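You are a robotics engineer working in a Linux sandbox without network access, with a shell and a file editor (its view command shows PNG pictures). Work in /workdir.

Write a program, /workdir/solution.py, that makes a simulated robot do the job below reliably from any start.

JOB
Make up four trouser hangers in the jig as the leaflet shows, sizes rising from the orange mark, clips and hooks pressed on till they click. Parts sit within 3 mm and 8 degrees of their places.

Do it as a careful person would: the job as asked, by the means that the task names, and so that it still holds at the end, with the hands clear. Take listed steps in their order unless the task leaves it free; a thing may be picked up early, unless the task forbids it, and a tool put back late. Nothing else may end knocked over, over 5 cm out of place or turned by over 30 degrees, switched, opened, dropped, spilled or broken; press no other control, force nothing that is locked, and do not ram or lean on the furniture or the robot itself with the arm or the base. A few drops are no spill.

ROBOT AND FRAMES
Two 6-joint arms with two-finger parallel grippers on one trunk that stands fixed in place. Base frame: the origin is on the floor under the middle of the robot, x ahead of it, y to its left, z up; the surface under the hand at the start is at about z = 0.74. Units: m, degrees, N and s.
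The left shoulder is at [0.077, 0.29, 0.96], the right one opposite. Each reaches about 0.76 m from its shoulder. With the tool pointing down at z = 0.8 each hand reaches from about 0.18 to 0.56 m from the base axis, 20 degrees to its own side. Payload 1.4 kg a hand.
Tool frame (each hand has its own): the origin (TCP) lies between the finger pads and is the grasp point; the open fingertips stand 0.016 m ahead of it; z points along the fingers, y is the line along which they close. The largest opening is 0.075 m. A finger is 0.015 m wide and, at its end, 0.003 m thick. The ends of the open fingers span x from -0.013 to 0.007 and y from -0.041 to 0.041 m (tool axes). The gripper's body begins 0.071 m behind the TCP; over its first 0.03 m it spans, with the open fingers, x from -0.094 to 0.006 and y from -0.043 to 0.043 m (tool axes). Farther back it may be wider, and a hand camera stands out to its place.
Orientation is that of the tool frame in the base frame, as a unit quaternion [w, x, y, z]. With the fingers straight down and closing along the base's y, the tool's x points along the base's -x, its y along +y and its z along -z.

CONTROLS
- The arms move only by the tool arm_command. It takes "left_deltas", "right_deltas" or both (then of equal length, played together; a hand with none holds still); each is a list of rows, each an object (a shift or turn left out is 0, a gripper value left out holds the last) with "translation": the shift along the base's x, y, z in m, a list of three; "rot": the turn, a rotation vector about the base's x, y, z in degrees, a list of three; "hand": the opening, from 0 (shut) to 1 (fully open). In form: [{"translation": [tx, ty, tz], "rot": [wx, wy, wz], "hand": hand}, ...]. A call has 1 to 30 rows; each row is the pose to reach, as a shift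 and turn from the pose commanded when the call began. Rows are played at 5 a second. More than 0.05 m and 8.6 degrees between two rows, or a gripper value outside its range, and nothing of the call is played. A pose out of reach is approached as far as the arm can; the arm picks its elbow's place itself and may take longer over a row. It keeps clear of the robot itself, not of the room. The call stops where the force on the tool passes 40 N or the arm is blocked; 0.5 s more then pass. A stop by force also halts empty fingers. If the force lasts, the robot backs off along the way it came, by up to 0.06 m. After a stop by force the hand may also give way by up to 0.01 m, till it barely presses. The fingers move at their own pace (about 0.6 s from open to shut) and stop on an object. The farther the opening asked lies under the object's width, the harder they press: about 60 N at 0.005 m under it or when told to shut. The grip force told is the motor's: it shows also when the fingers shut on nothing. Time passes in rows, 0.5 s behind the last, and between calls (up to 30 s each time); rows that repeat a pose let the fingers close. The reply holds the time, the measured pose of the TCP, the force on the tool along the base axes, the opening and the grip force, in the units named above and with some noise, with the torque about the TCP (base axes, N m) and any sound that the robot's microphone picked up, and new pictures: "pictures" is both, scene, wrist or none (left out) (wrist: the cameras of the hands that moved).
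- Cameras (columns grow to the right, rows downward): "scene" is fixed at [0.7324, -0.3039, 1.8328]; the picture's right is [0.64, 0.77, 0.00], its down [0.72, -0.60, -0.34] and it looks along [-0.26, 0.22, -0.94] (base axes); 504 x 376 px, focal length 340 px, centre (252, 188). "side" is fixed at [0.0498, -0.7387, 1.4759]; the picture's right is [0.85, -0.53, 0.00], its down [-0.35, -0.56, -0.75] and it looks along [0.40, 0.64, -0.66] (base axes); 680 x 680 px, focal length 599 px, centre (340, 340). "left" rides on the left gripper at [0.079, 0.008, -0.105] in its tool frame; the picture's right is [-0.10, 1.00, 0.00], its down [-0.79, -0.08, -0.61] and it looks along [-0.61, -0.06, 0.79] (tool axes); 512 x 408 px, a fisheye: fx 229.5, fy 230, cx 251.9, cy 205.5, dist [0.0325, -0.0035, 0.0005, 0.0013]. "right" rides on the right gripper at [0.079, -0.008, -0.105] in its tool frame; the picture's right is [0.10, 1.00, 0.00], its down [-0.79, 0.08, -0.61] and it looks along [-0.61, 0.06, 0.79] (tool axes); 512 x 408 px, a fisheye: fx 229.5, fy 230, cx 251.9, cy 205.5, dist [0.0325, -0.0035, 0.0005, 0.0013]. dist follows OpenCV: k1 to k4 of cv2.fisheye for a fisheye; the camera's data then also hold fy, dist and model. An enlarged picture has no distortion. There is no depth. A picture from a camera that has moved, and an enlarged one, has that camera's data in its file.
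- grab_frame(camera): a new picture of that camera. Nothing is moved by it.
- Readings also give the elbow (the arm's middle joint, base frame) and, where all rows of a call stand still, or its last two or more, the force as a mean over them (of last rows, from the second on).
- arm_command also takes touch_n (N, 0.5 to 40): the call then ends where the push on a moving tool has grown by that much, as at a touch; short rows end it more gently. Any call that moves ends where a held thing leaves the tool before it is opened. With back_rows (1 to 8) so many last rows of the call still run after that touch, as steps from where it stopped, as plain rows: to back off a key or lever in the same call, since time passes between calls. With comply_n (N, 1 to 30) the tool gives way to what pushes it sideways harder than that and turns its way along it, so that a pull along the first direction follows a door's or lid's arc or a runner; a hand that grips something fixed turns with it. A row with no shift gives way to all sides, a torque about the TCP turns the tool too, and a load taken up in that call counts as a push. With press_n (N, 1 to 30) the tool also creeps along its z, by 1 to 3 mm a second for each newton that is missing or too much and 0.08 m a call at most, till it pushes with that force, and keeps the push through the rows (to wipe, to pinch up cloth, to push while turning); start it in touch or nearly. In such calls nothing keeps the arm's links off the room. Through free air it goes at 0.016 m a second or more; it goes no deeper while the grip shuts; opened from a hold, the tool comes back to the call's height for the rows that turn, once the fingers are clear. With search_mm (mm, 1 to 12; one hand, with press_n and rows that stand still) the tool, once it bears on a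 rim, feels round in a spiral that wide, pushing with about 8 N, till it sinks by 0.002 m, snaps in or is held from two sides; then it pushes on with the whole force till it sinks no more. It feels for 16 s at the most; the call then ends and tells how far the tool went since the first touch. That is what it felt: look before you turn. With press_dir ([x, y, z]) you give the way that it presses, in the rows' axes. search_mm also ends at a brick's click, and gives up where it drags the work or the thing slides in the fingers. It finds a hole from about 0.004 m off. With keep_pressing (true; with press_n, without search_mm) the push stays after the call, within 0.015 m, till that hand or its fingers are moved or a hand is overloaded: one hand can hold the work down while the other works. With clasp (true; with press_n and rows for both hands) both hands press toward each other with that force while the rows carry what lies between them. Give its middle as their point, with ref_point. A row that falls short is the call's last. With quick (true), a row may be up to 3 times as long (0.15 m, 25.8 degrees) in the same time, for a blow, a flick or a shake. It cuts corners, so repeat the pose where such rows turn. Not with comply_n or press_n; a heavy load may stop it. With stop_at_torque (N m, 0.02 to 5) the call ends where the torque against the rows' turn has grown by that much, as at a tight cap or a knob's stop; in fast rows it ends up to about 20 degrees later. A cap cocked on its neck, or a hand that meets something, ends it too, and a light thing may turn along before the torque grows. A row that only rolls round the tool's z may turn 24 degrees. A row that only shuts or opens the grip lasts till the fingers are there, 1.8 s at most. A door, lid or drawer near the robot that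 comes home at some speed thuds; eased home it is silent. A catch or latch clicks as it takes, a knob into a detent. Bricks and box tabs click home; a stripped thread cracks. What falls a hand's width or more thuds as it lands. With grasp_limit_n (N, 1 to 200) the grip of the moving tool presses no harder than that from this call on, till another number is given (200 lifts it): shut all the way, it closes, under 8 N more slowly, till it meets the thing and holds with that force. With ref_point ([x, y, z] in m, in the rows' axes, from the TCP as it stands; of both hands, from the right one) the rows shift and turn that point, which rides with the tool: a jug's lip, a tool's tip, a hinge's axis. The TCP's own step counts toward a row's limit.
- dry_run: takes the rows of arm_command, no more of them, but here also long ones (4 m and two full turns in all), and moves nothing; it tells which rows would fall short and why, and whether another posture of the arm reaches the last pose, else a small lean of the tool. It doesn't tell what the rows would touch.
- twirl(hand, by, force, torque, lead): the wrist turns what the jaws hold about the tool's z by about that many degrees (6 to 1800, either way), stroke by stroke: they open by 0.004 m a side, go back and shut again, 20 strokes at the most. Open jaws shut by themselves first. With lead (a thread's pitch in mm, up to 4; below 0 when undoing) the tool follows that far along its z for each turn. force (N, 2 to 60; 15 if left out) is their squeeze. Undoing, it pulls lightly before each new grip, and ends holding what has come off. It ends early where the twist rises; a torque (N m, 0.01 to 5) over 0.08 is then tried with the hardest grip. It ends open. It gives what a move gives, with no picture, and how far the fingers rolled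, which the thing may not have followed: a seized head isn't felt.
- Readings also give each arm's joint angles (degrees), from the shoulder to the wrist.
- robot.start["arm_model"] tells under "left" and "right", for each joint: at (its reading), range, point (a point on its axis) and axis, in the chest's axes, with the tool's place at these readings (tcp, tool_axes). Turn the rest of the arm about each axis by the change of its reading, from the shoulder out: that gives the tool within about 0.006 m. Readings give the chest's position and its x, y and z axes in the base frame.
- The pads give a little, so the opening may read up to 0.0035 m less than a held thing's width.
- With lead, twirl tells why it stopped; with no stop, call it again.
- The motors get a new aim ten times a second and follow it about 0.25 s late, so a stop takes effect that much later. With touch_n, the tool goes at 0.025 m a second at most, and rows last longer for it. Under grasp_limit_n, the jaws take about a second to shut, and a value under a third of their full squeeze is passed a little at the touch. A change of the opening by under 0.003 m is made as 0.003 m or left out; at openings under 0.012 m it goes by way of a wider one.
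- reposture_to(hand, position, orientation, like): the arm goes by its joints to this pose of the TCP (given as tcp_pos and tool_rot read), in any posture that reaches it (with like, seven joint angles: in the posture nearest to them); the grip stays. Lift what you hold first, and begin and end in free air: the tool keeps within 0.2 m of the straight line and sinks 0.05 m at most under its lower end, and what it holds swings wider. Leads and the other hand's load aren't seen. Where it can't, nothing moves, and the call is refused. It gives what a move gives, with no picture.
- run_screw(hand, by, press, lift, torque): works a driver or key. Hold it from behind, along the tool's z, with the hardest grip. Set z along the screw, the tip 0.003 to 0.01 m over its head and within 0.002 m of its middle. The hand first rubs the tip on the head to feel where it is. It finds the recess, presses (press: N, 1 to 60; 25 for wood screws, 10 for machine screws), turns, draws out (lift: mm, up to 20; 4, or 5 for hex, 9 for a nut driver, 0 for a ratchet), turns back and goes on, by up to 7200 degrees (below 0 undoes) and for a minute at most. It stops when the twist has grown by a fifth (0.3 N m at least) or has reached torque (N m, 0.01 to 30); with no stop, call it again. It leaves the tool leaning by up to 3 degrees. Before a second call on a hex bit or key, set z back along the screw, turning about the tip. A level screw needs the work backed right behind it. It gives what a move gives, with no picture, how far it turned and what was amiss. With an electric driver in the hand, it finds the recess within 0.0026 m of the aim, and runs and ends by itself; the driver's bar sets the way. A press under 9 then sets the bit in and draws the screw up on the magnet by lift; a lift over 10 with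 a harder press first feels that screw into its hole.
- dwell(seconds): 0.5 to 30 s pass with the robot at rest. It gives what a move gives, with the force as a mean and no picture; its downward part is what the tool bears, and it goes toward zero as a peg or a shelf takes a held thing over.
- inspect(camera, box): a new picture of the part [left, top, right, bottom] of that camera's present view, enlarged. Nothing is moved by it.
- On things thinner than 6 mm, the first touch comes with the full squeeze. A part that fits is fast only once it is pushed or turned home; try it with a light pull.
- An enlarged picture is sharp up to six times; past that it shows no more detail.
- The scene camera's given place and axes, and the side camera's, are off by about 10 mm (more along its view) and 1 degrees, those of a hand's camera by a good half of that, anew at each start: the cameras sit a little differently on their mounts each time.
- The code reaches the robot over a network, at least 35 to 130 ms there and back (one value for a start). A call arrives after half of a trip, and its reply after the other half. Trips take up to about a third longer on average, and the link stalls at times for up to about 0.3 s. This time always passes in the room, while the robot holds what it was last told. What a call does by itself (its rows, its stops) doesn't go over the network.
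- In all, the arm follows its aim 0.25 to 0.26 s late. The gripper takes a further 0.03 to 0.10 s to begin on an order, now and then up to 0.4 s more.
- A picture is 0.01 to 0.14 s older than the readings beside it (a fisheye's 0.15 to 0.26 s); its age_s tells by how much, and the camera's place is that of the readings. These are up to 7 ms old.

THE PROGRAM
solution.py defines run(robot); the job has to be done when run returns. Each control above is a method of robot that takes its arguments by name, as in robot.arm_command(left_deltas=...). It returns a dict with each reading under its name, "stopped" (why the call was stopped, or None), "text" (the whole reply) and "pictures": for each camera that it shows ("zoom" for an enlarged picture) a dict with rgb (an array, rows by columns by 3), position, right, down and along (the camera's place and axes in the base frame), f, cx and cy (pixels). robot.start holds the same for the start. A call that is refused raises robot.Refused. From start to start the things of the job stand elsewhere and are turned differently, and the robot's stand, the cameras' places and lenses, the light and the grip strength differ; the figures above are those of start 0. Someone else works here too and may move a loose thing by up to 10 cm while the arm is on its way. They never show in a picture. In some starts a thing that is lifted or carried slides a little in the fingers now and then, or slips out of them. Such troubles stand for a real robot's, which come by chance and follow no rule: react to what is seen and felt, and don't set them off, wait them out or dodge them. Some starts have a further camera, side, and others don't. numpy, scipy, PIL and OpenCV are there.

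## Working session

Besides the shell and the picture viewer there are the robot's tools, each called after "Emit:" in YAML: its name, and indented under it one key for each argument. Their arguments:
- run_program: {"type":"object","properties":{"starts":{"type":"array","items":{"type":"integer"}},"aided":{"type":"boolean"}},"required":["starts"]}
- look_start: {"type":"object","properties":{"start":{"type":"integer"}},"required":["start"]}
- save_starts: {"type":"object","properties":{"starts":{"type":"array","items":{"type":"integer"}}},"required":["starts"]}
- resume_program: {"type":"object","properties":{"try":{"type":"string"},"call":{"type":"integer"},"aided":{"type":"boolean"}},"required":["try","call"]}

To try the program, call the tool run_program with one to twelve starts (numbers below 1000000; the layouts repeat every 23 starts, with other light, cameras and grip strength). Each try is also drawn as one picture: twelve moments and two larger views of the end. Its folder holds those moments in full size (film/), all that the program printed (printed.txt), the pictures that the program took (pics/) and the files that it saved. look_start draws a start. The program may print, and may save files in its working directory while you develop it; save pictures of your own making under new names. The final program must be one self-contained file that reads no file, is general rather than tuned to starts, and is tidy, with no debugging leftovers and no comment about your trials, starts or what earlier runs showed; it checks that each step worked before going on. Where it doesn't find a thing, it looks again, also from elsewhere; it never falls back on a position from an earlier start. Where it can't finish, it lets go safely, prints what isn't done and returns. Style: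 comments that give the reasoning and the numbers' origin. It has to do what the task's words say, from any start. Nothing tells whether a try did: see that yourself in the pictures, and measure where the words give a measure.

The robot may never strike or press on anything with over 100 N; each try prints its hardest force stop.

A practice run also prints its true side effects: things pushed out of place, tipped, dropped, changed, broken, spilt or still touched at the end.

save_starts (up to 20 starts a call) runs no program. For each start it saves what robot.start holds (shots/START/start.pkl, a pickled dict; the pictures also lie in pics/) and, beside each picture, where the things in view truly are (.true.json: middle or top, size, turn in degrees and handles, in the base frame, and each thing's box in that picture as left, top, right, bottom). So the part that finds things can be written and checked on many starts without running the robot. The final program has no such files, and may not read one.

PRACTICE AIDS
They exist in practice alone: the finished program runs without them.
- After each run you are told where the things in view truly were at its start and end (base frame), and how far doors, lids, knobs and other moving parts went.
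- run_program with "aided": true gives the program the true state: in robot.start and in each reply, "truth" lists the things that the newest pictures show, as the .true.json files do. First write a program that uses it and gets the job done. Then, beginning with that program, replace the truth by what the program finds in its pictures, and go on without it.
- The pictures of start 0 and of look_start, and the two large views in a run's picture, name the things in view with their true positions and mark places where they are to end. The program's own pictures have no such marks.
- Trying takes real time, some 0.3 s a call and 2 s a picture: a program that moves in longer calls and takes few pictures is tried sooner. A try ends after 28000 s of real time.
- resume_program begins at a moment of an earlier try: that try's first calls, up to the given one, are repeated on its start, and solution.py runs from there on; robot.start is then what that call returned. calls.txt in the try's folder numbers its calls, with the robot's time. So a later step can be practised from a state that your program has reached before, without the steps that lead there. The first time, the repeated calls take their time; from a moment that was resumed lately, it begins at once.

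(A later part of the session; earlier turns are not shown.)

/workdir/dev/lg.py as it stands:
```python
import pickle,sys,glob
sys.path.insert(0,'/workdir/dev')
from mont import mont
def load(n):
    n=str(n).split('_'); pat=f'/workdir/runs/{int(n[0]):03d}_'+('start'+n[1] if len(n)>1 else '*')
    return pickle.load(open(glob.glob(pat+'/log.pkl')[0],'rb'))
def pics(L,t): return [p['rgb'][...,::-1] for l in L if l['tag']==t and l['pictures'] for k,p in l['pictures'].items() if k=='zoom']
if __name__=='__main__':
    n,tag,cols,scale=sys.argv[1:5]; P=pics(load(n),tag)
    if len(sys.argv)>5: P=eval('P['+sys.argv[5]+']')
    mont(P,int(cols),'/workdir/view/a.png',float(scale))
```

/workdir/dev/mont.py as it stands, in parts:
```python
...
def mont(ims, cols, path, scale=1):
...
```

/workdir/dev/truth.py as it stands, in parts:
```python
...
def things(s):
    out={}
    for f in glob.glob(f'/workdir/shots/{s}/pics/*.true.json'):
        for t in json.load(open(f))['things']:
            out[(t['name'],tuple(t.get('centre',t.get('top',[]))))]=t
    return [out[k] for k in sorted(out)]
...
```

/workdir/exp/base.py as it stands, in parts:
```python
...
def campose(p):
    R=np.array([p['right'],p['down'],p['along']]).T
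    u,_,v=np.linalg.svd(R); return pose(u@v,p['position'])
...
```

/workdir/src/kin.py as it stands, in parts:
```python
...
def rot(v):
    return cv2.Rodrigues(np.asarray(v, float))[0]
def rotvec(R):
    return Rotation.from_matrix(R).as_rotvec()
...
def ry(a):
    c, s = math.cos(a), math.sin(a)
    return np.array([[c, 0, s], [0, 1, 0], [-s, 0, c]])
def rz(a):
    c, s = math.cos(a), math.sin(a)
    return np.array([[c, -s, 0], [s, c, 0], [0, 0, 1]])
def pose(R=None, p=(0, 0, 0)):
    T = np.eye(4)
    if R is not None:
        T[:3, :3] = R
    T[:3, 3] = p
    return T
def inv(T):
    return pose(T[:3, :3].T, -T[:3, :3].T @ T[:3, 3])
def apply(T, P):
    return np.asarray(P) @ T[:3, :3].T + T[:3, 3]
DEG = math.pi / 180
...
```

View /workdir/view/a.png

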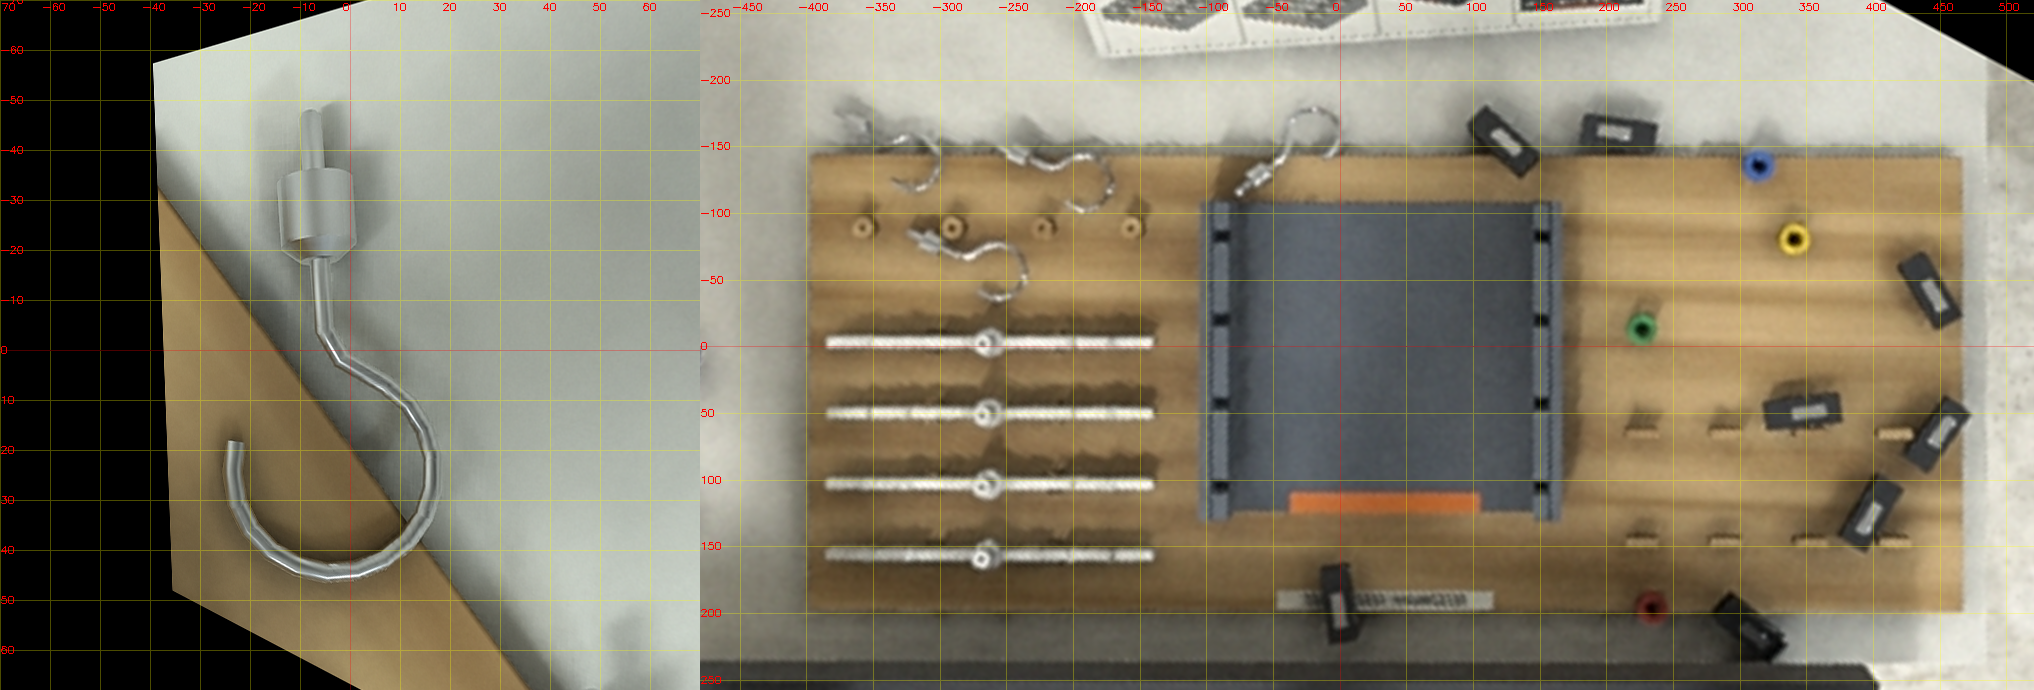

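```bash
cd /workdir; cat > src/fit.py <<'E'

# ---------------------------------------------------------------- shapes
from scipy.spatial import ConvexHull
from scipy.linalg import block_diag


def box(x, y, z):
    return [(a, b, c) for a in x for b in y for c in z]


def lathe(profile, sides=24, at=(0, 0)):
    turn = np.arange(sides) * 2 * math.pi / sides
    return [(at[0] + r * math.cos(a), at[1] + r * math.sin(a), z) for r, z in profile for a in turn]


class Shape:
    """A rigid thing as a union of convex pieces (corner lists in mm), with points along its edges."""

    def __init__(self, pieces, step=1.0):
        self.pieces = [np.asarray(p, float) / 1000 for p in pieces]
        planes, rows = [], []
        for k, corners in enumerate(self.pieces):
            hull = ConvexHull(corners)
            eq = hull.equations
            planes.append(eq[np.unique(eq.round(5) + 0.0, axis=0, return_index=True)[1]])
            for i, m in np.ndindex(hull.neighbors.shape):
                j = hull.neighbors[i, m]
                if i < j and eq[i, :3] @ eq[j, :3] < 0.9995:
                    a, b = corners[np.delete(hull.simplices[i], m)]
                    length = np.linalg.norm(b - a)
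                    n = max(1, round(length * 1000 / step))
                    rows += [(*(a + (b - a) * (t + 0.5) / n), *((b - a) / length), *eq[i, :3], *eq[j, :3], k)
                             for t in range(n)]
        most = max(map(len, planes))
        self.planes = np.array([np.vstack([p] + [p[:1]] * (most - len(p))) for p in planes])
        self.corners = np.vstack(self.pieces)
        self.lows = np.array([p.min(0) for p in self.pieces])
        self.highs = np.array([p.max(0) for p in self.pieces])
        # Where another piece covers one of an edge's two faces it is a joint and shows nothing.
        rows = np.array(rows)
        aside = 2e-4 * (rows[:, 6:9] - rows[:, 9:12])
        rows = rows[~(self.holds(rows[:, :3] + aside) | self.holds(rows[:, :3] - aside))]
        self.points, self.along, self.owner = rows[:, :3], rows[:, 3:6], rows[:, 12].astype(int)
        self.faces = rows[:, 6:12].reshape(-1, 2, 3)
        self.sharp = (self.faces[:, 0] * self.faces[:, 1]).sum(1) < 0.72

    def holds(self, points):
        inside = np.zeros(len(points), bool)
        for planes in self.planes:
            inside |= (points @ planes[:, :3].T + planes[:, 3]).max(1) < -1e-6
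        return inside

    def first_hit(self, eye, points, shrink=0.0):
        """Where each ray from the eye first meets the shape (1: at its point, inf: never)."""
        rays = points - eye
        rays = np.where(np.abs(rays) < 1e-9, 1e-9, rays)
        a = (self.lows - eye)[None] / rays[:, None]
        b = (self.highs - eye)[None] / rays[:, None]
        ray, piece = np.nonzero(np.minimum(a, b).max(2) <= np.maximum(a, b).min(2))
        room = (-(self.planes[..., :3] @ eye + self.planes[..., 3]) - shrink)[piece]
        rate = np.einsum('nfk,nk->nf', self.planes[piece, :, :3], rays[ray])
        rate = np.where(np.abs(rate) < 1e-12, 1e-12, rate)
        enter = np.where(rate < 0, room / rate, -np.inf).max(1)
        leave = np.where(rate > 0, room / rate, np.inf).min(1)
        hit = (enter < leave) & (enter > 0)
        first = np.full(len(points), np.inf)
        np.minimum.at(first, ray[hit], enter[hit])
        return first


# ---------------------------------------------------------------- fitting shapes to pictures
class Thing:
    """A shape (or a camera) at a pose T, with the covariance of a shift and a turn in world axes."""

    def __init__(self, shape, T, cov=None):
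        self.shape, self.T = shape, T
        self.cov = np.zeros((6, 6)) if cov is None else cov


def spread(mm, degrees, axes=np.eye(3)):
    """A pose covariance from standard deviations along and about the given axes."""
    A = block_diag(axes * np.asarray(mm) / 1000, axes * np.asarray(degrees) * DEG)
    return A @ A.T


def nudged(T, d):
    return pose(rot(d[3:]) @ T[:3, :3], T[:3, 3] + d[:3])


class View(Thing):
    """An enlarged picture: a pinhole camera whose pixel centres lie at half coordinates."""

    def __init__(self, picture, T, cov=None):
        super().__init__(None, T, cov)
        self.f, self.centre = picture['f'], np.array([picture['cx'], picture['cy']]) - 0.5
        self.rgb = cv2.GaussianBlur(np.asarray(picture['rgb'], np.float32), (0, 0), 0.9)
        self.size = np.array(self.rgb.shape[1::-1])
        self.dx = cv2.Sobel(self.rgb, -1, 1, 0, scale=1 / 8)
        self.dy = cv2.Sobel(self.rgb, -1, 0, 1, scale=1 / 8)
        self.grain = float(np.median(np.abs(self.dx.mean(2)))) + 0.05
        self.screens = []

    def project(self, points):
        c = apply(inv(self.T), points)
        return self.centre + self.f * c[..., :2] / np.maximum(c[..., 2:], 1e-4)

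    def ray(self, pixels):
        flat = (np.asarray(pixels, float) - self.centre) / self.f
        return np.concatenate([flat, np.ones(flat.shape[:-1] + (1,))], -1) @ self.T[:3, :3].T

    def inside(self, pixels, margin=3):
        return np.all((pixels > margin) & (pixels < self.size - 1 - margin), -1)

    def sample(self, image, pixels):
        pixels = np.asarray(pixels, np.float32)
        if pixels.ndim == 2:
            return self.sample(image, pixels[None])[0]
        return cv2.remap(image, pixels[..., 0], pixels[..., 1], cv2.INTER_LINEAR, borderMode=cv2.BORDER_REPLICATE)

    def hidden(self, points, but=None):
        out = np.zeros(len(points), bool)
        for screen in self.screens:
            if screen is not but:
                back = inv(screen.T)
                out |= screen.shape.first_hit(apply(back, self.T[:3, 3]), apply(back, points), 3e-4) < 0.995
        return out

    def edges(self, thing, most):
        """Visible edge points of a thing: place, outward normal of the sight plane, is it outline."""
        s, eye = thing.shape, apply(inv(thing.T), self.T[:3, 3])
        facing = np.einsum('esk,ek->es', s.faces, eye - s.points) > 0
        ids = np.nonzero((facing[:, 0] != facing[:, 1]) | (facing.all(1) & s.sharp))[0]
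        ids = ids[self.inside(self.project(apply(thing.T, s.points[ids])))]
        ids = thinned(ids, 2 * most)
        sight = s.points[ids] - eye
        far = np.linalg.norm(sight, axis=1)
        out = np.cross(s.along[ids], sight)
        across = np.linalg.norm(out, axis=1) + 1e-12
        out *= (np.where((out * s.faces[ids].sum(1)).sum(1) < 0, -1, 1) / across)[:, None]
        points = apply(thing.T, s.points[ids])
        seen = (s.first_hit(eye, s.points[ids], 5e-5) > 1 - 3e-4 / far) & (across > 0.3 * far)
        keep = thinned(np.nonzero(seen & ~self.hidden(points, thing))[0], most)
        outline = np.isinf(s.first_hit(eye, s.points[ids[keep]] + 4e-4 * out[keep]))
        return points[keep], out[keep] @ thing.T[:3, :3].T, outline, ids[keep]

    def steps_across(self, pixels, normals, reach, outline, likeness, keep=6):
        """The strongest colour steps along each normal: their offsets in pixels, and weights 0..1."""
        offsets = np.arange(-reach - 3, reach + 4)
        line = pixels[:, None] + offsets[None, :, None] * normals[:, None]
        dx, dy, rgb = (self.sample(image, line) for image in (self.dx, self.dy, self.rgb))
        nx, ny = normals[:, 0, None, None], normals[:, 1, None, None]
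        across = np.sqrt(((dx * nx + dy * ny) ** 2).mean(2))
        along = ((dy * nx - dx * ny) ** 2).mean(2)[:, 3:-3]
        a, b, c = across[:, 2:-4], across[:, 3:-3], across[:, 4:-2]
        # A real edge is a narrow peak; a shadow's soft border is as steep three pixels off.
        narrow = np.maximum(b - 0.7 * np.minimum(across[:, :-6], across[:, 6:]), 0) ** 2
        floor = (4 * self.grain + 0.012 * rgb[:, 3:-3].mean(2)) ** 2
        weight = narrow / (narrow + floor) * (b * b / (b * b + along + 1e-9)) ** 5
        weight *= (b >= a) & (b > c) & self.inside(line[:, 3:-3], 1)
        if likeness:
            like = likeness(rgb[:, 1:-5], rgb[:, 5:-1])
            weight *= np.where(outline[:, None], like, 0.6)
        place = offsets[3:-3] + np.clip(0.5 * (a - c) / np.minimum(a - 2 * b + c, -1e-6), -0.5, 0.5)
        best = np.argsort(-weight, 1)[:, :keep]
        return np.take_along_axis(place, best, 1), np.take_along_axis(weight, best, 1)


def thinned(ids, most):
    return ids if len(ids) <= most else ids[np.linspace(0, len(ids) - 1, most).astype(int)]


class Fit:
    """A Kalman filter over the poses of some things and cameras, fed with edges in pictures."""

    DRAWS = np.random.default_rng(0).normal(size=(1500, 6)) * np.linspace(0, 1, 1500)[:, None] ** 0.2 * 1.4

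    def __init__(self, *things):
        self.things = list(things)
        self.cov = block_diag(*(t.cov for t in things))

    def observe(self, view, thing, likeness=None, need=0.35, most=260):
        """Match the thing's edges in the view. Gives the share found; under `need` nothing changes."""
        before = [t.T for t in self.things]
        state, quality = np.zeros(len(self.cov)), 0.0
        slots = [self.things.index(t) if t in self.things else None for t in (view, thing)]
        for attempt in range(3):
            points, out, outline, ids = view.edges(thing, most)
            if len(points) < 12:
                quality = 0.0
                break
            depth = (points - view.T[:3, 3]) @ view.T[:3, 2]
            normals = out @ view.T[:3, :2]
            flat = np.linalg.norm(normals, axis=1)
            scale = view.f / depth / flat
            J = np.zeros((len(points), len(state)))
            for slot, t, sign in zip(slots, (view, thing), (-1, 1)):
                if slot is not None:
                    J[:, 6 * slot:6 * slot + 6] = sign * scale[:, None] * np.hstack([out, np.cross(points - t.T[:3, 3], out)])
            # Only six directions of the state move this thing in this view: work in those, whitened.
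            values, vectors = np.linalg.eigh(self.cov)
            root = vectors * np.sqrt(np.maximum(values, 0))
            basis = root @ np.linalg.svd(J @ root, full_matrices=False)[2][:6].T
            A = J @ basis
            doubt = np.percentile(np.linalg.norm(A, axis=1), 85)
            sigma = math.hypot(0.7, 1.5e-4 * np.median(scale))
            reach = int(np.clip(3 * doubt if attempt == 0 else 0, 4 * sigma + 3, 90))
            place, weight = view.steps_across(view.project(points), normals / flat[:, None], reach, outline,
                                              likeness, 3 + reach // 8)
            place = place + (J @ state)[:, None]
            share = min(1.0, 40 / len(points))
            if attempt == 0:
                blur = max(sigma, doubt / 3)
                tries = self.best_draws(A, place, weight, blur, share, reach)
                blurs = np.geomspace(blur, sigma, 9)
            else:
                tries = np.linalg.lstsq(A, J @ state, rcond=1e-9)[0][None]
                blurs = np.geomspace(2 * sigma, sigma, 5)
            z, found, trust = self.settle(tries, A, place, weight, blurs, share)
            moved = np.abs(A @ z - J @ state).max()
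            state, quality = basis @ z, float(found[outline].mean() if outline.sum() > 11 else found.mean())
            for k, t in enumerate(self.things):
                t.T = nudged(before[k], state[6 * k:6 * k + 6])
            if moved < 2 and (attempt or reach < 12):
                break
        if quality < need:
            for t, T in zip(self.things, before):
                t.T = T
            return quality
        left = np.linalg.inv(np.eye(6) + A.T @ (A * trust[:, None]))
        self.cov = self.cov - basis @ (np.eye(6) - left) @ basis.T
        self.surprise = float(z @ z)
        self.count = len(points)
        for k, t in enumerate(self.things):
            t.cov = self.cov[6 * k:6 * k + 6, 6 * k:6 * k + 6]
        return quality

    def best_draws(self, A, place, weight, blur, share, reach):
        """Of many poses drawn from the prior, those whose edges lie best on the picture's."""
        grid = np.arange(-reach - 1, reach + 2)
        table = np.log(0.15 + (weight[..., None] * np.exp(-0.5 * ((grid - place[..., None]) / blur) ** 2)).max(1))
        cells = np.clip(np.rint(self.DRAWS @ A.T).astype(int) + reach + 1, 0, len(grid) - 1)
        score = share * table[np.arange(len(A)), cells].sum(1) - 0.25 * (self.DRAWS ** 2).sum(1)
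        return self.DRAWS[np.r_[0, np.argsort(-score)[:19]]]

    @staticmethod
    def settle(tries, A, place, weight, blurs, share):
        """Soft matching with a shrinking tolerance from each try; gives the best outcome."""
        for blur in [*blurs, blurs[-1], blurs[-1]]:
            near = weight * np.exp(-0.5 * ((place - (tries @ A.T)[..., None]) / (1.3 * blur)) ** 2)
            total = near.sum(2) + 1e-9
            trust = share * total / (total + 0.15) / blur ** 2
            H = np.eye(6) + (A.T * trust[:, None]) @ A
            tries = np.linalg.solve(H, ((trust * (near * place).sum(2) / total) @ A)[..., None])[..., 0]
        found = near.max(2)
        k = np.argmax(share * np.log(0.15 + found).sum(1) - 0.5 * (tries ** 2).sum(1))
        return tries[k], found[k], trust[k]
E
cat > dev/pshapes.py <<'E'
P0=dict(jx=115,jy=130,jf=3,jin=110,jsf=38,jtop=52,jtop2=52,jend=120.8,jsw=3.8,jch=2.5,jcz=4,jch2=2.5,ox=15,oy=70,pitch=30,
 bw=3.0,bh=18,hh=22,hr=10,nr=6,nh=38,hole=2.5,b1=60,b2=90,bd=4,bz=0,
 cw=11,co=7,ci=3.5,cl=44,cwz=39.5,cch=5,ce=5.5,ty=9.5,tz=55.3,ty2=7.2,tz2=56,ty0=4.5,pw=4,pz0=22,pz1=43,pt=7.4,
 mr=11,mi=6.6,mh=16, bx=-15,bdx=170,bdy=430,
 pr=2,pl=11,kr=7.5,k1=25,k2=29,kr2=4,wr=2,st=42,lr=20.5,lz=71.5,a0=-75,a1=195)
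def jig(p):
    globals().update(p); out=[box((-jx,jx),(-jy,jy),(0,jf)),box((-jx-.2,-jx+ox),(-oy,oy),(0,jf+.3))]
    xs=[-jx-jsw,-3*pitch,-pitch,pitch,3*pitch,jx+jsw]
    for s in(-1,1):
        out.append(box((-jx,jx),(s*jin,s*jy),(jf,jsf)))
        out.append([(x,s*y,z) for x in(-jx,jx) for y,z in((jend,jsf),(jy,jsf),(jy,jtop2),(jend+jch2,jtop2),(jend,jtop2-jcz))])
        for a,b in zip(xs,xs[1:]):
            out.append(box((a+jsw,b-jsw),(s*jin,s*jend),(jsf,jtop-jcz))+box((a+jsw+jch,b-jsw-jch),(s*jin,s*jend),(jtop,)))
    return out
def board(p):
    globals().update(p); return [box((bx-bdx,bx+bdx),(-bdy,bdy),(-9,0))]
def tube(r0,r1,z0,z1,n=20):
    t=np.arange(n+1)*2*math.pi/n
    return [[(r*math.cos(a),r*math.sin(a),z) for r in(r0,r1) for z in(z0,z1) for a in t[k:k+2]] for k in range(n)]
def bar(p):
    globals().update(p)
    return [box((-bw,bw),(-120,120),(0,bh)),lathe([(hr,0),(hr,hh)]),lathe([(nr,hh),(nr,nh)]),lathe([(hole,nh-1),(hole,nh+.25)],12)]+[
      [(x,s*c+y,bh+bz+z) for x in(-bw,bw) for y,z in((-bd,0),(0,bd),(bd,0),(0,-bd))] for s in(-1,1) for c in(b1,b2)]
def clip(p):
    globals().update(p); out=[box((-co,co),(-cw,cw),(cwz,cl))]
    for s in(-1,1):
        out.append([(s*x,y,z) for y in(-cw,cw) for x,z in((ce,0),(co,0),(co,cwz),(ci,cwz),(ci,cch))])
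        out.append([(s*x,y,z) for y in(-cw,cw) for x,z in((ty0,cl),(co,cl),(ty,tz),(ty2,tz2))])
        out.append(box((s*co,s*pt),(-pw,pw),(pz0,pz1)))
    return out
def marker(p):
    globals().update(p); return [lathe([(mr,0),(mr,mh)]),lathe([(mi,-.25),(mi,mh+.25)])]
def hook(p):
    globals().update(p)
    path=np.array([(0,k2),(0,st)]+[(-lr*math.cos(a),lz+lr*math.sin(a)) for a in np.linspace(a0,a1,15)*DEG])
    d=np.diff(path,axis=0); d/=np.linalg.norm(d,axis=1)[:,None]; d=np.vstack([d[:1],d])+np.vstack([d,d[-1:]]); d*=2/(d*d).sum(1)[:,None]
    rings=[[(wr*math.cos(a),y+wr*math.sin(a)*v,z-wr*math.sin(a)*u) for a in np.arange(12)*30*DEG] for (y,z),(u,v) in zip(path,d)]
    return [lathe([(pr-.8,0),(pr,1.2),(pr,pl)],12),lathe([(kr,pl),(kr,k1),(kr2,k2)])]+[a+b for a,b in zip(rings,rings[1:])]
E
cat >> dev/pre.py <<'E'
exec(open('/workdir/src/fit.py').read())
def draw(v,things,gamma=.7,most=900,scale=1):
    im=np.ascontiguousarray((255*(v.rgb[...,::-1].clip(0,255)/255)**gamma).astype(np.uint8))
    if scale!=1: im=cv2.resize(im,None,fx=scale,fy=scale,interpolation=cv2.INTER_CUBIC)
    for t in things:
        P,o,ol,_=v.edges(t,most)
        for u,k in zip((v.project(P)+.5)*scale,ol): im[int(u[1]),int(u[0])]=(0,0,255) if k else (0,255,0)
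    return im
E
cat > dev/t1.py <<'E'
exec(open('dev/pre.py').read()); exec(open('dev/pshapes.py').read())
t=time.time(); J=Thing(Shape(jig(P0),2),pose(None,[.375,-.09,.749])); B=Thing(Shape(board(P0),8),J.T); S=Shape(bar(P0),1.5); Shape(hook(P0)); print(time.time()-t)
bars=[Thing(S,pose(None,[.235+.052*k,.205,.749])) for k in range(4)]
L=load('5_30'); out=[]
for l in [l for l in L if l['tag'] in('jig','view')][:12]:
    p=l['pictures']['zoom']; v=View(p,campose(p),spread(8,1) if l['tag']=='jig' else spread(7,2.5)); T0=v.T
    t=time.time(); f=Fit(v); q=f.observe(v,J,need=.1); print(l['cam'],round(q,2),round(time.time()-t,2),(v.T[:3,3]-T0[:3,3])*1000,rotvec(v.T[:3,:3]@T0[:3,:3].T)/DEG)
    out.append(draw(v,[J,B]+bars))
mont([out[1][80:600,80:600]]+out[2:9],4,'view/a.png')
E
python3 dev/t1.py
```

```text
0.1177818775177002
scene 0.64 0.03 [-2.7224  0.6283 -8.6949] [ 0.1779 -0.5782  0.087 ]
side 0.21 0.03 [ -7.1489 -12.3038   3.4421] [0.2152 0.4931 0.0092]
right 0.59 0.02 [-7.5715  1.5643 -2.9216] [ 1.0909  0.0927 -0.4764]
right 0.53 0.02 [-5.8026 -2.0829  2.9903] [ 1.4958 -0.7852 -1.0277]
right 0.67 0.02 [ -6.6641 -14.3801  -8.5655] [ 1.3432  1.5006 -0.7808]
right 0.62 0.02 [ -4.0644 -10.631   -6.3581] [ 0.7287  0.5639 -0.1362]
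right 0.66 0.02 [-9.4551 -8.6529 -7.9546] [ 1.8882  0.6134 -0.0158]
right 0.58 0.02 [ -3.8068 -11.5773  -7.2869] [ 1.1259  1.432  -0.0822]
right 0.56 0.03 [ -8.4245 -11.5575  -8.7275] [ 1.8439  1.0174 -0.244 ]
right 0.6 0.03 [-10.6684  -5.7672  -4.417 ] [ 1.9732  0.2387 -0.8898]
right 0.71 0.02 [ -7.3598 -11.1026  -8.2026] [1.4004 1.3718 0.0279]
right 0.54 0.02 [-10.8522  -7.9704  -9.5218] [2.1888 0.0418 0.0246]
```

View /workdir/view/a.png

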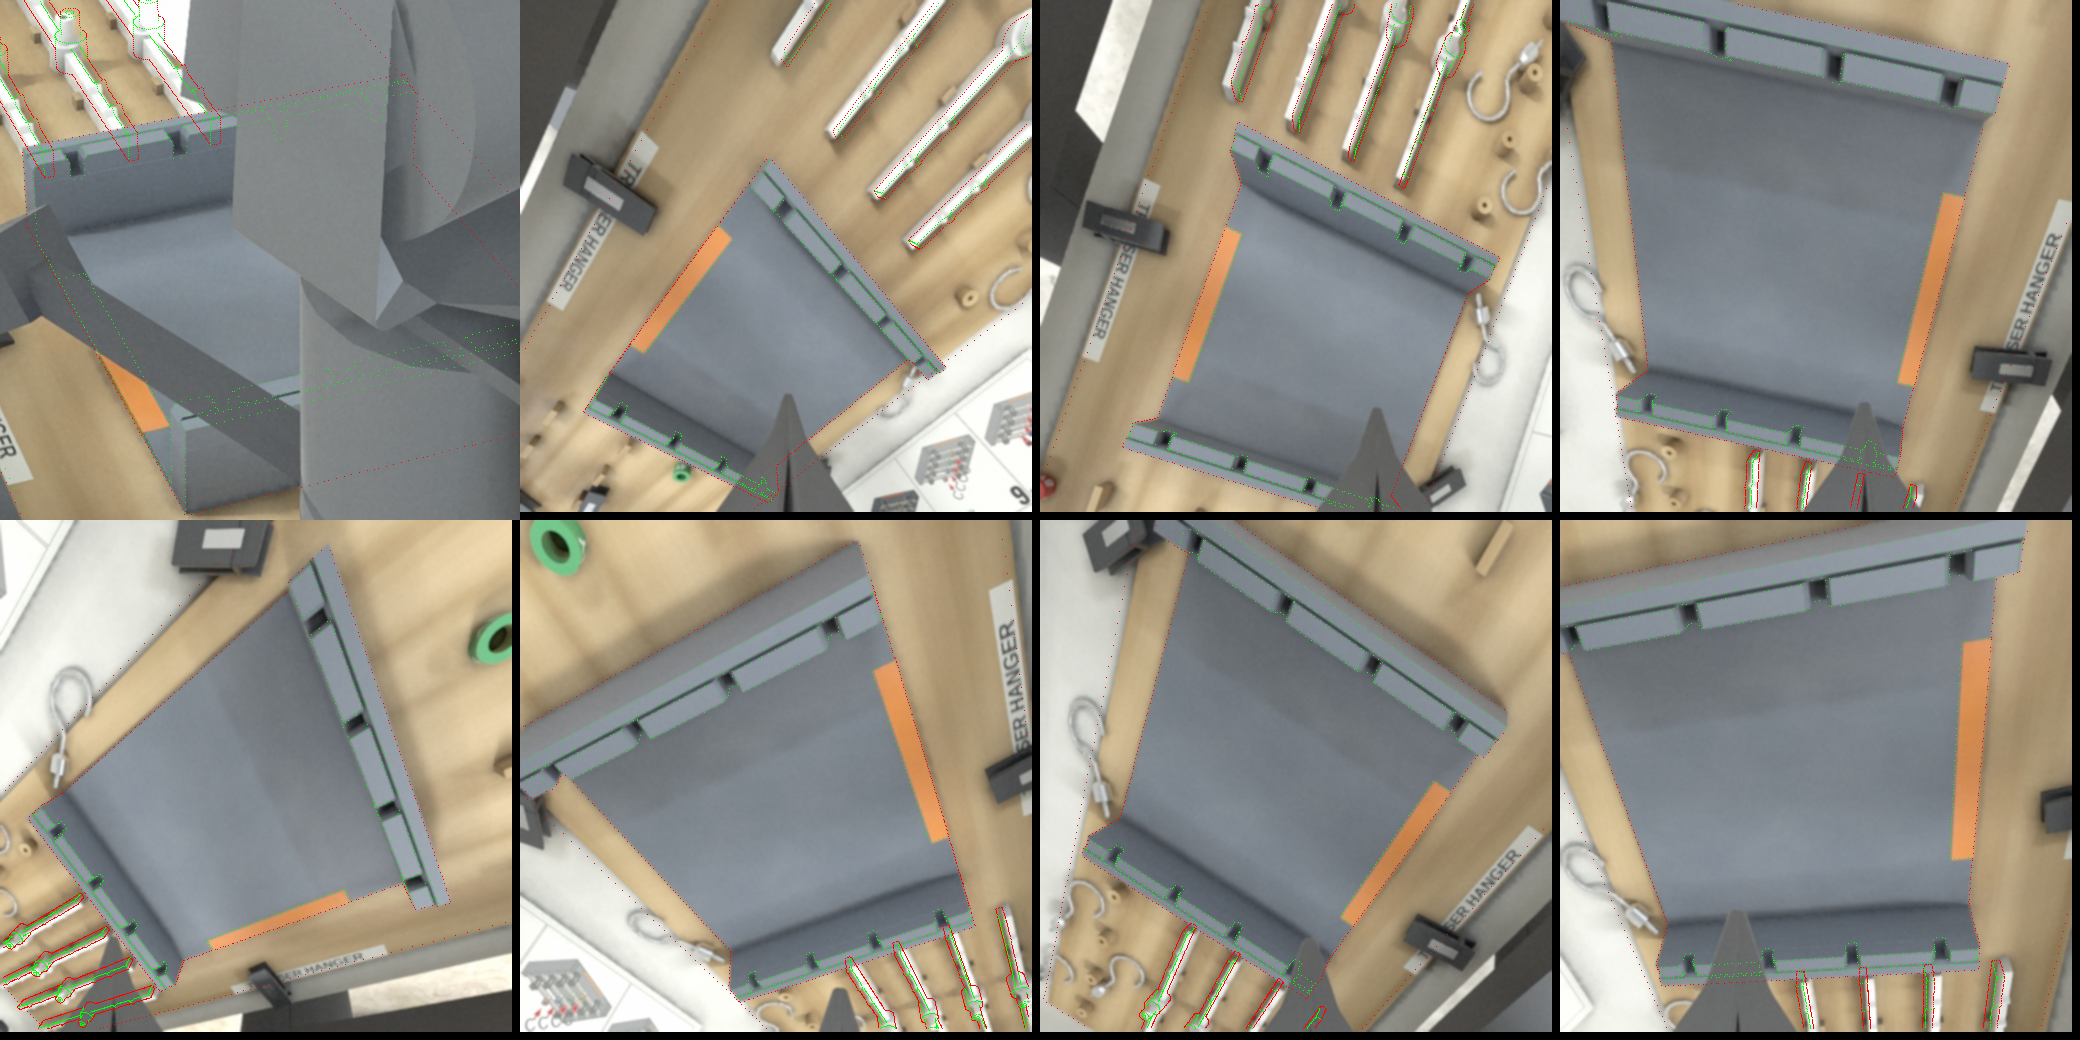

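```bash
cd /workdir; cat > dev/bundle.py <<'E'
exec(open('/workdir/dev/pre.py').read()); exec(open('/workdir/dev/pshapes.py').read())
def bary(S):
    off=np.cumsum([0]+[len(p) for p in S.pieces]); A=[];B=[];W=[]
    for p,d,k in zip(S.points,S.along,S.owner):
        C=S.pieces[k]-p; t=C@d; on=np.linalg.norm(C-t[:,None]*d,axis=1)<1e-7
        a=np.where(on&(t<0),-t,9).argmin(); b=np.where(on&(t>0),t,9).argmin()
        A.append(off[k]+a);B.append(off[k]+b);W.append(-t[a]/(t[b]-t[a]))
    return np.array(A),np.array(B),np.array(W)[:,None]
def bundle(make,P,keys,views,step,blurs=(3,3,2,2,1.5,1,1,1),prior=2,cov=None,like=None):
    Pin=dict(P)
    for blur in blurs:
        S=Shape(make(P),step); th=Thing(S,np.eye(4)); a,b,w=bary(S); C0=S.corners
        D=[]
        for k in keys:
            d=(np.vstack(make({**P,k:P[k]+.01}))/1000-C0)/.01; D.append((1-w)*d[a]+w*d[b])
        D=np.array(D); pr=np.array([prior*(8 if k in('a0','a1') else 1) for k in keys]); H=np.diag(1/pr**2); g=np.array([Pin[k]-P[k] for k in keys])/pr**2; back=[]; Q=[]
        for v in views:
            pts,out,ol,ids=v.edges(th,900)
            if len(pts)<30: continue
            depth=(pts-v.T[:3,3])@v.T[:3,2]; n=out@v.T[:3,:2]; fl=np.linalg.norm(n,axis=1); sc=v.f/depth/fl
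            pl,wt=v.steps_across(v.project(pts),n/fl[:,None],int(3*blur+3),ol,like,3)
            near=wt*np.exp(-.5*(pl/blur)**2); tot=near.sum(1)+1e-9; r=(near*pl).sum(1)/tot; tr=tot/(tot+.15)/blur**2; Q.append(near.max(1)[ol].mean())
            Jc=-sc[:,None]*np.hstack([out,np.cross(pts-v.T[:3,3],out)]); Jp=sc[:,None]*np.einsum('knj,nj->nk',D[:,ids],out)
            Hc=np.linalg.inv(Jc.T@(Jc*tr[:,None])+np.linalg.inv(spread(10,3))); Hx=Jp.T@(Jc*tr[:,None]); gc=Jc.T@(tr*r)
            H+=Jp.T@(Jp*tr[:,None])-Hx@Hc@Hx.T; g+=Jp.T@(tr*r)-Hx@Hc@gc; back.append((v,Hc,Hx,gc))
        d=np.linalg.solve(H,g)
        for k,x in zip(keys,d): P[k]+=x
        for v,Hc,Hx,gc in back: v.T=nudged(v.T,Hc@(gc-Hx.T@d))
    print(make.__name__,'q',np.mean(Q).round(2),' '.join(f'{k}={P[k]:.2f}' for k in keys))
    return Thing(Shape(make(P),step),np.eye(4))
def mkviews(L,tags,W,th,cov,need=.3):
    out=[]
    for l in L:
        if l['tag'] in tags:
            p=l['pictures']['zoom']; v=View(p,inv(W)@campose(p),cov.copy()); v.l=l; v.W=W
            if Fit(v).observe(v,th,need=need)>=need: out.append(v)
    return out
E
cat > dev/t2.py <<'E'
exec(open('dev/bundle.py').read())
P=dict(P0,rx0=-140,ry0=295,rz0=0,bt=9,by=0)
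def scene(p):
    return jig(p)+[np.array(x)+[p['rx0']+52*k,p['ry0'],p['rz0']] for k in range(4) for x in bar(p)]+[box((p['bx']-p['bdx'],p['bx']+p['bdx']),(p['by']-p['bdy'],p['by']+p['bdy']),(-p['bt'],-.3))]
W=pose(None,[.375,-.09,.749]); J=Thing(Shape(jig(P),2),np.eye(4))
V=mkviews(load('5_30')+load('5_7'),('view','jig','board'),W,J,spread(7,2.5),.4); L6=load('6'); V2=mkviews(L6,('slot',),W,J,spread(7,2.5),.2); print(len(V),len(V2))
bundle(scene,P,'jx jy jf jin jsf jtop jtop2 jend jsw jch jcz jch2 ox oy pitch bw bh hh nr b1 b2 bd rx0 ry0 bx bdx bdy by'.split(),V,2)
for v in V2: v.cov=spread(2,1); Fit(v).observe(v,Thing(Shape(jig(P),1),np.eye(4)),need=.1)
th=bundle(jig,P,'jf jin jsf jtop jtop2 jend jsw jch jcz jch2 ox'.split(),V2,1)
ims=[draw(v,[th]) for v in V2]
th=Thing(Shape(bar(P),1),np.eye(4)); V=mkviews(L6,('bar',),pose(None,[.391,.205,.749]),th,spread(5,1.5),.2)
th=bundle(bar,P,'bw bh hh hr nr hole b1 b2 bd bz'.split(),V,1,(6,5,4,3,3,2,2,1.5,1.5)); print(len(V))
ims+=[draw(v,[th]) for v in V[:4]]
mont(ims,4,'view/a.png'); pickle.dump(P,open('dev/P.pkl','wb'))
E
python3 dev/t2.py
```

```text
92 4
scene q 0.44 jx=115.13 jy=130.19 jf=3.65 jin=110.11 jsf=39.96 jtop=51.21 jtop2=51.35 jend=122.49 jsw=4.05 jch=1.44 jcz=3.55 jch2=0.12 ox=14.04 oy=70.16 pitch=30.07 bw=-0.07 bh=17.63 hh=21.30 nr=4.76 b1=60.85 b2=90.02 bd=3.57 rx0=-141.64 ry0=290.68 bx=-19.44 bdx=169.40 bdy=429.13 by=-0.53
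jig q 0.8 jf=3.51 jin=110.15 jsf=40.70 jtop=52.06 jtop2=52.00 jend=122.54 jsw=3.85 jch=2.04 jcz=3.29 jch2=0.24 ox=14.09
bar q 0.55 bw=-0.00 bh=17.21 hh=22.68 hr=8.35 nr=4.87 hole=2.15 b1=62.02 b2=89.55 bd=0.33 bz=-0.07
8
```

View /workdir/view/a.png

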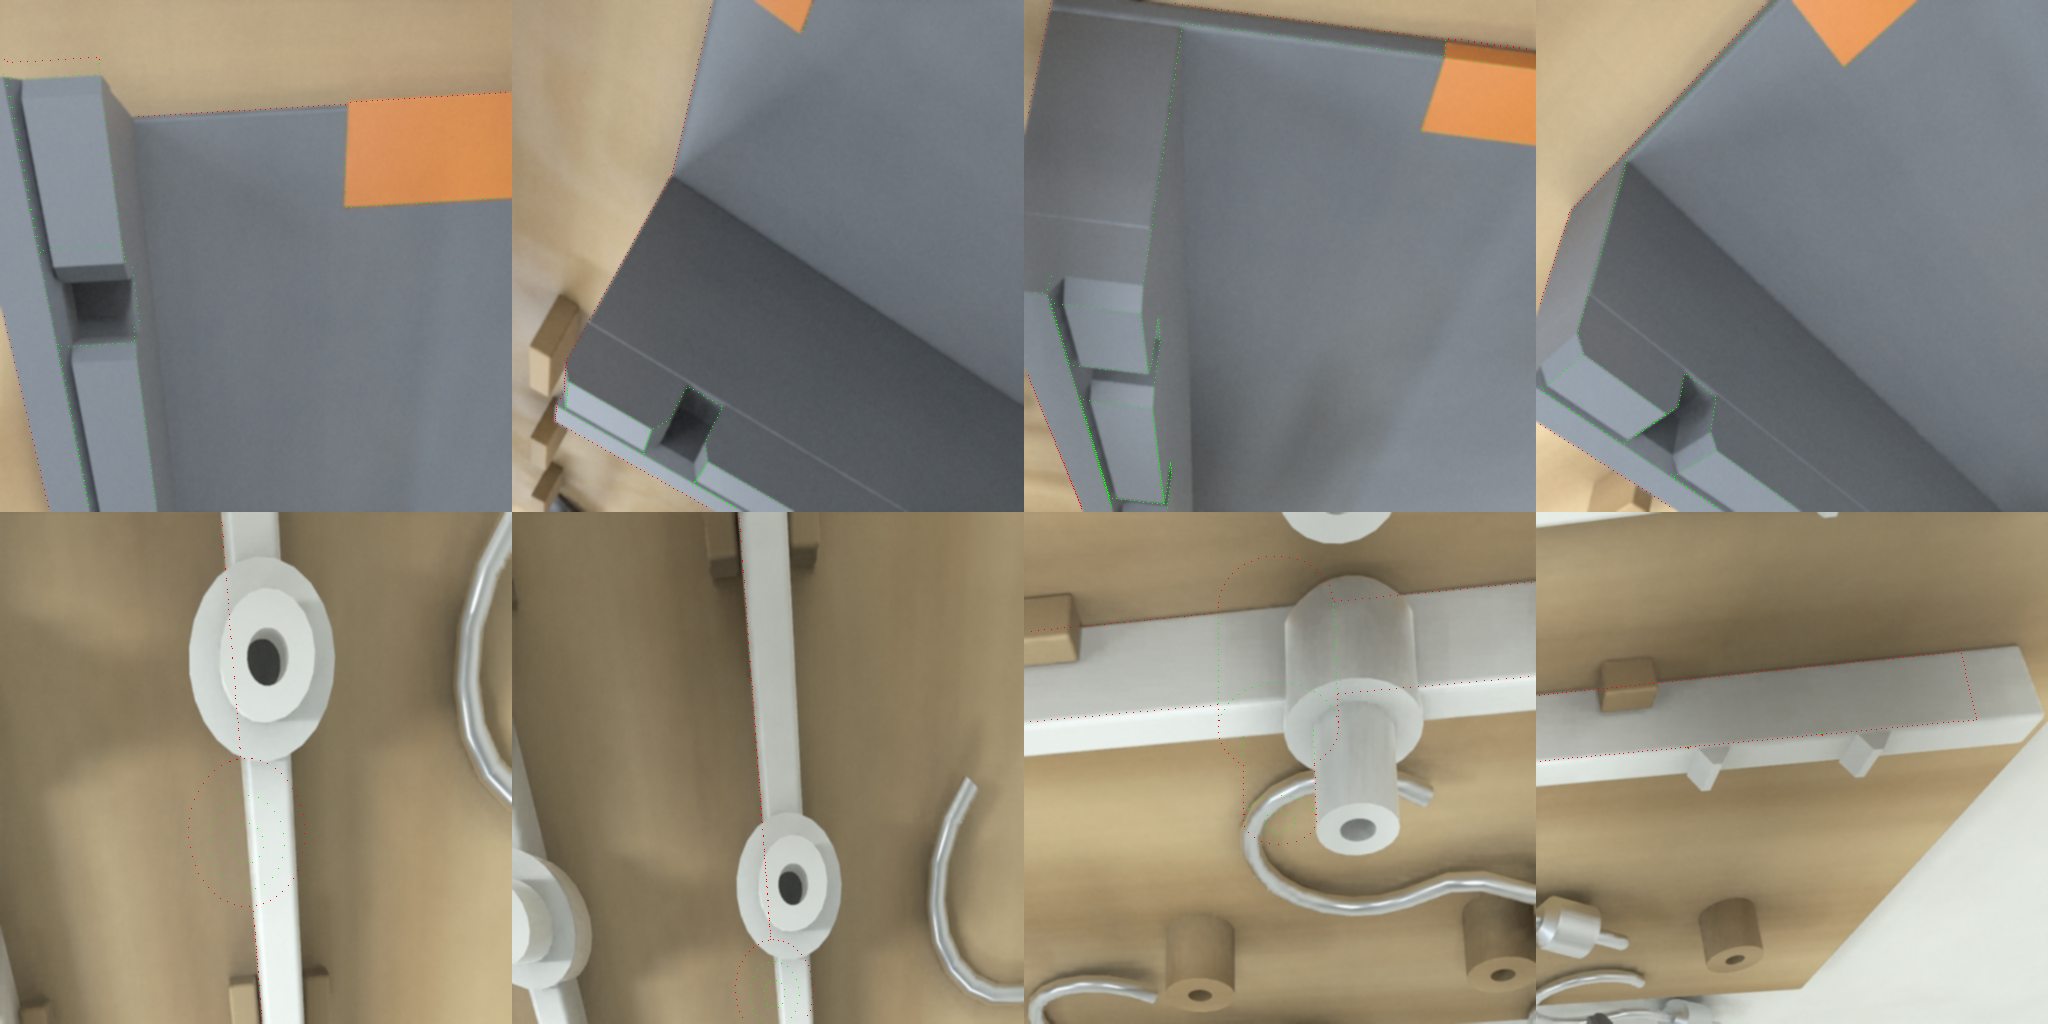

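```bash
cd /workdir; cat > dev/t2.py <<'E'
exec(open('dev/bundle.py').read())
P=dict(P0,rx0=-141.6,ry0=290.5,rz0=0,bt=9,by=0,bx=-19.5,jf=4,jsf=41,jsw=3.85,jch=2,jch2=2,jcz=3.4,ox=14)
L6=load('6'); ims=[]
th=Thing(Shape(bar(P),1),np.eye(4)); V=mkviews(L6,('bar',),pose(None,[.391,.205,.749]),th,spread(6,1.5),.2)
def again(V,th,c=spread(3,1)):
    for v in V: v.cov=c.copy(); print(round(Fit(v).observe(v,th,need=.1),2),end=' ')
again(V,th)
th=bundle(bar,P,'bw bh hh nr hole b1 b2 bd bz'.split(),V,1,(5,4,3,3,2,2,1.5,1.5)); again(V,th)
th=bundle(bar,P,'bw bh hh nr hole b1 b2 bd bz'.split(),V,1,(8,6,5,4,3,3,2,2,1.5,1.5))
ims+=[draw(v,[th]) for v in V[2:4]]
# clip: z (toward tabs) points along yaw-90
W=pose(rz((54-90)*DEG)@ry(88*DEG),[.324,-.493,.758])@pose(None,[0,0,-.028])
th=Thing(Shape(clip(P),1),np.eye(4)); V=mkviews(L6,('clip',),W,th,spread(6,1.5),.1); again(V,th)
K='co ci cl cwz cch ce ty tz ty2 ty0 pw pz0 pz1 pt'.split()
th=bundle(clip,P,K,V,.7,(8,6,5,4,3,3,2,2,1.5,1.5)); again(V,th); th=bundle(clip,P,K,V,.7,(4,3,3,2,2,1.5,1.5))
ims+=[draw(v,[th]) for v in (V[0],V[1],V[2])]
th=Thing(Shape(marker(P),1),np.eye(4)); V=mkviews(L6,('marker',),pose(None,[.401,-.275,.749]),th,spread(6,1.5),.1); again(V,th)
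th=bundle(marker,P,['mi','mh'],V,1); ims+=[draw(V[1],[th])]
W=pose(rz((-33-90)*DEG)@ry(87*DEG)@rz(np.pi),[.538,.288,.749])@pose(None,[0,0,-.047])
best=None
for a in (0,np.pi):
    th=Thing(Shape(hook(P),1),np.eye(4)); V=mkviews(L6,('hook',),W@pose(rz(a)),th,spread(5,1.5),.05); q=0
    for v in V:
        for k in range(2):
            t=Thing(th.shape,np.eye(4),spread(3,[4,4,12])); v.cov*=0; r=Fit(t).observe(v,t,need=.05); v.T=inv(t.T)@v.T
        q+=r
    if best is None or q>best[0]: best=q,V
V=best[1]; K='pr pl k1 k2 kr2 wr st lz a0 a1'.split()
th=bundle(hook,P,K,V,1,(6,5,4,3,3,2,2,1.5,1.5)); again(V,th);th=bundle(hook,P,K,V,1,(4,3,3,2,2,1.5,1.5)); ims+=[draw(v,[th]) for v in (V[0],V[2])]
def scene(p):
    return jig(p)+[np.array(x)+[p['rx0']+52*k,p['ry0'],p['rz0']] for k in range(4) for x in bar(p)]+[box((p['bx']-p['bdx'],p['bx']+p['bdx']),(p['by']-p['bdy'],p['by']+p['bdy']),(-p['bt'],-.3))]
W=pose(None,[.375,-.085,.749]); J=Thing(Shape(jig(P),2),np.eye(4))
V=mkviews(load('5_30')+load('5_7'),('view','jig','board'),W,J,spread(7,2.5),.4)
bundle(scene,P,'jx jy jf jin jsf jtop jtop2 ox oy pitch rx0 ry0 rz0 bx bdx bdy by'.split(),V,2,(1.5,1.5,1,1,1,1))
mont(ims,4,'view/a.png'); pickle.dump(P,open('dev/P.pkl','wb'))
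E
python3 dev/t2.py
```

```text
0.28 0.4 0.37 0.74 0.75 0.71 0.44 0.71 bar q 0.55 bw=3.03 bh=17.93 hh=20.99 nr=5.78 hole=2.48 b1=64.26 b2=91.51 bd=4.13 bz=0.13
0.33 0.47 0.66 0.76 0.74 0.74 0.36 0.69 bar q 0.6 bw=3.11 bh=17.43 hh=21.02 nr=5.79 hole=2.62 b1=64.63 b2=91.84 bd=4.10 bz=0.10
0.73 0.43 0.36 0.72 0.7 0.47 clip q 0.67 co=8.12 ci=4.01 cl=44.83 cwz=40.58 cch=3.84 ce=6.53 ty=9.42 tz=56.01 ty2=6.93 ty0=4.54 pw=3.99 pz0=19.89 pz1=44.06 pt=8.73
0.76 0.67 0.55 0.83 0.76 0.58 clip q 0.71 co=8.22 ci=4.05 cl=44.91 cwz=40.70 cch=4.38 ce=5.92 ty=9.44 tz=56.08 ty2=6.90 ty0=4.56 pw=3.99 pz0=19.99 pz1=44.12 pt=8.82
0.75 0.74 0.78 marker q 0.74 mi=6.30 mh=15.81
hook q 0.55 pr=1.65 pl=15.00 k1=28.78 k2=30.41 kr2=5.76 wr=0.99 st=47.69 lz=75.34 a0=-73.20 a1=199.23
0.57 0.57 0.51 0.47 hook q 0.57 pr=1.64 pl=15.33 k1=29.23 k2=30.61 kr2=6.33 wr=1.06 st=49.18 lz=76.14 a0=-71.08 a1=198.95
scene q 0.46 jx=115.33 jy=130.35 jf=3.76 jin=110.22 jsf=40.18 jtop=51.53 jtop2=51.60 ox=14.05 oy=70.21 pitch=30.13 rx0=-143.06 ry0=290.36 rz0=-2.66 bx=-19.66 bdx=169.69 bdy=428.54 by=-1.17
```

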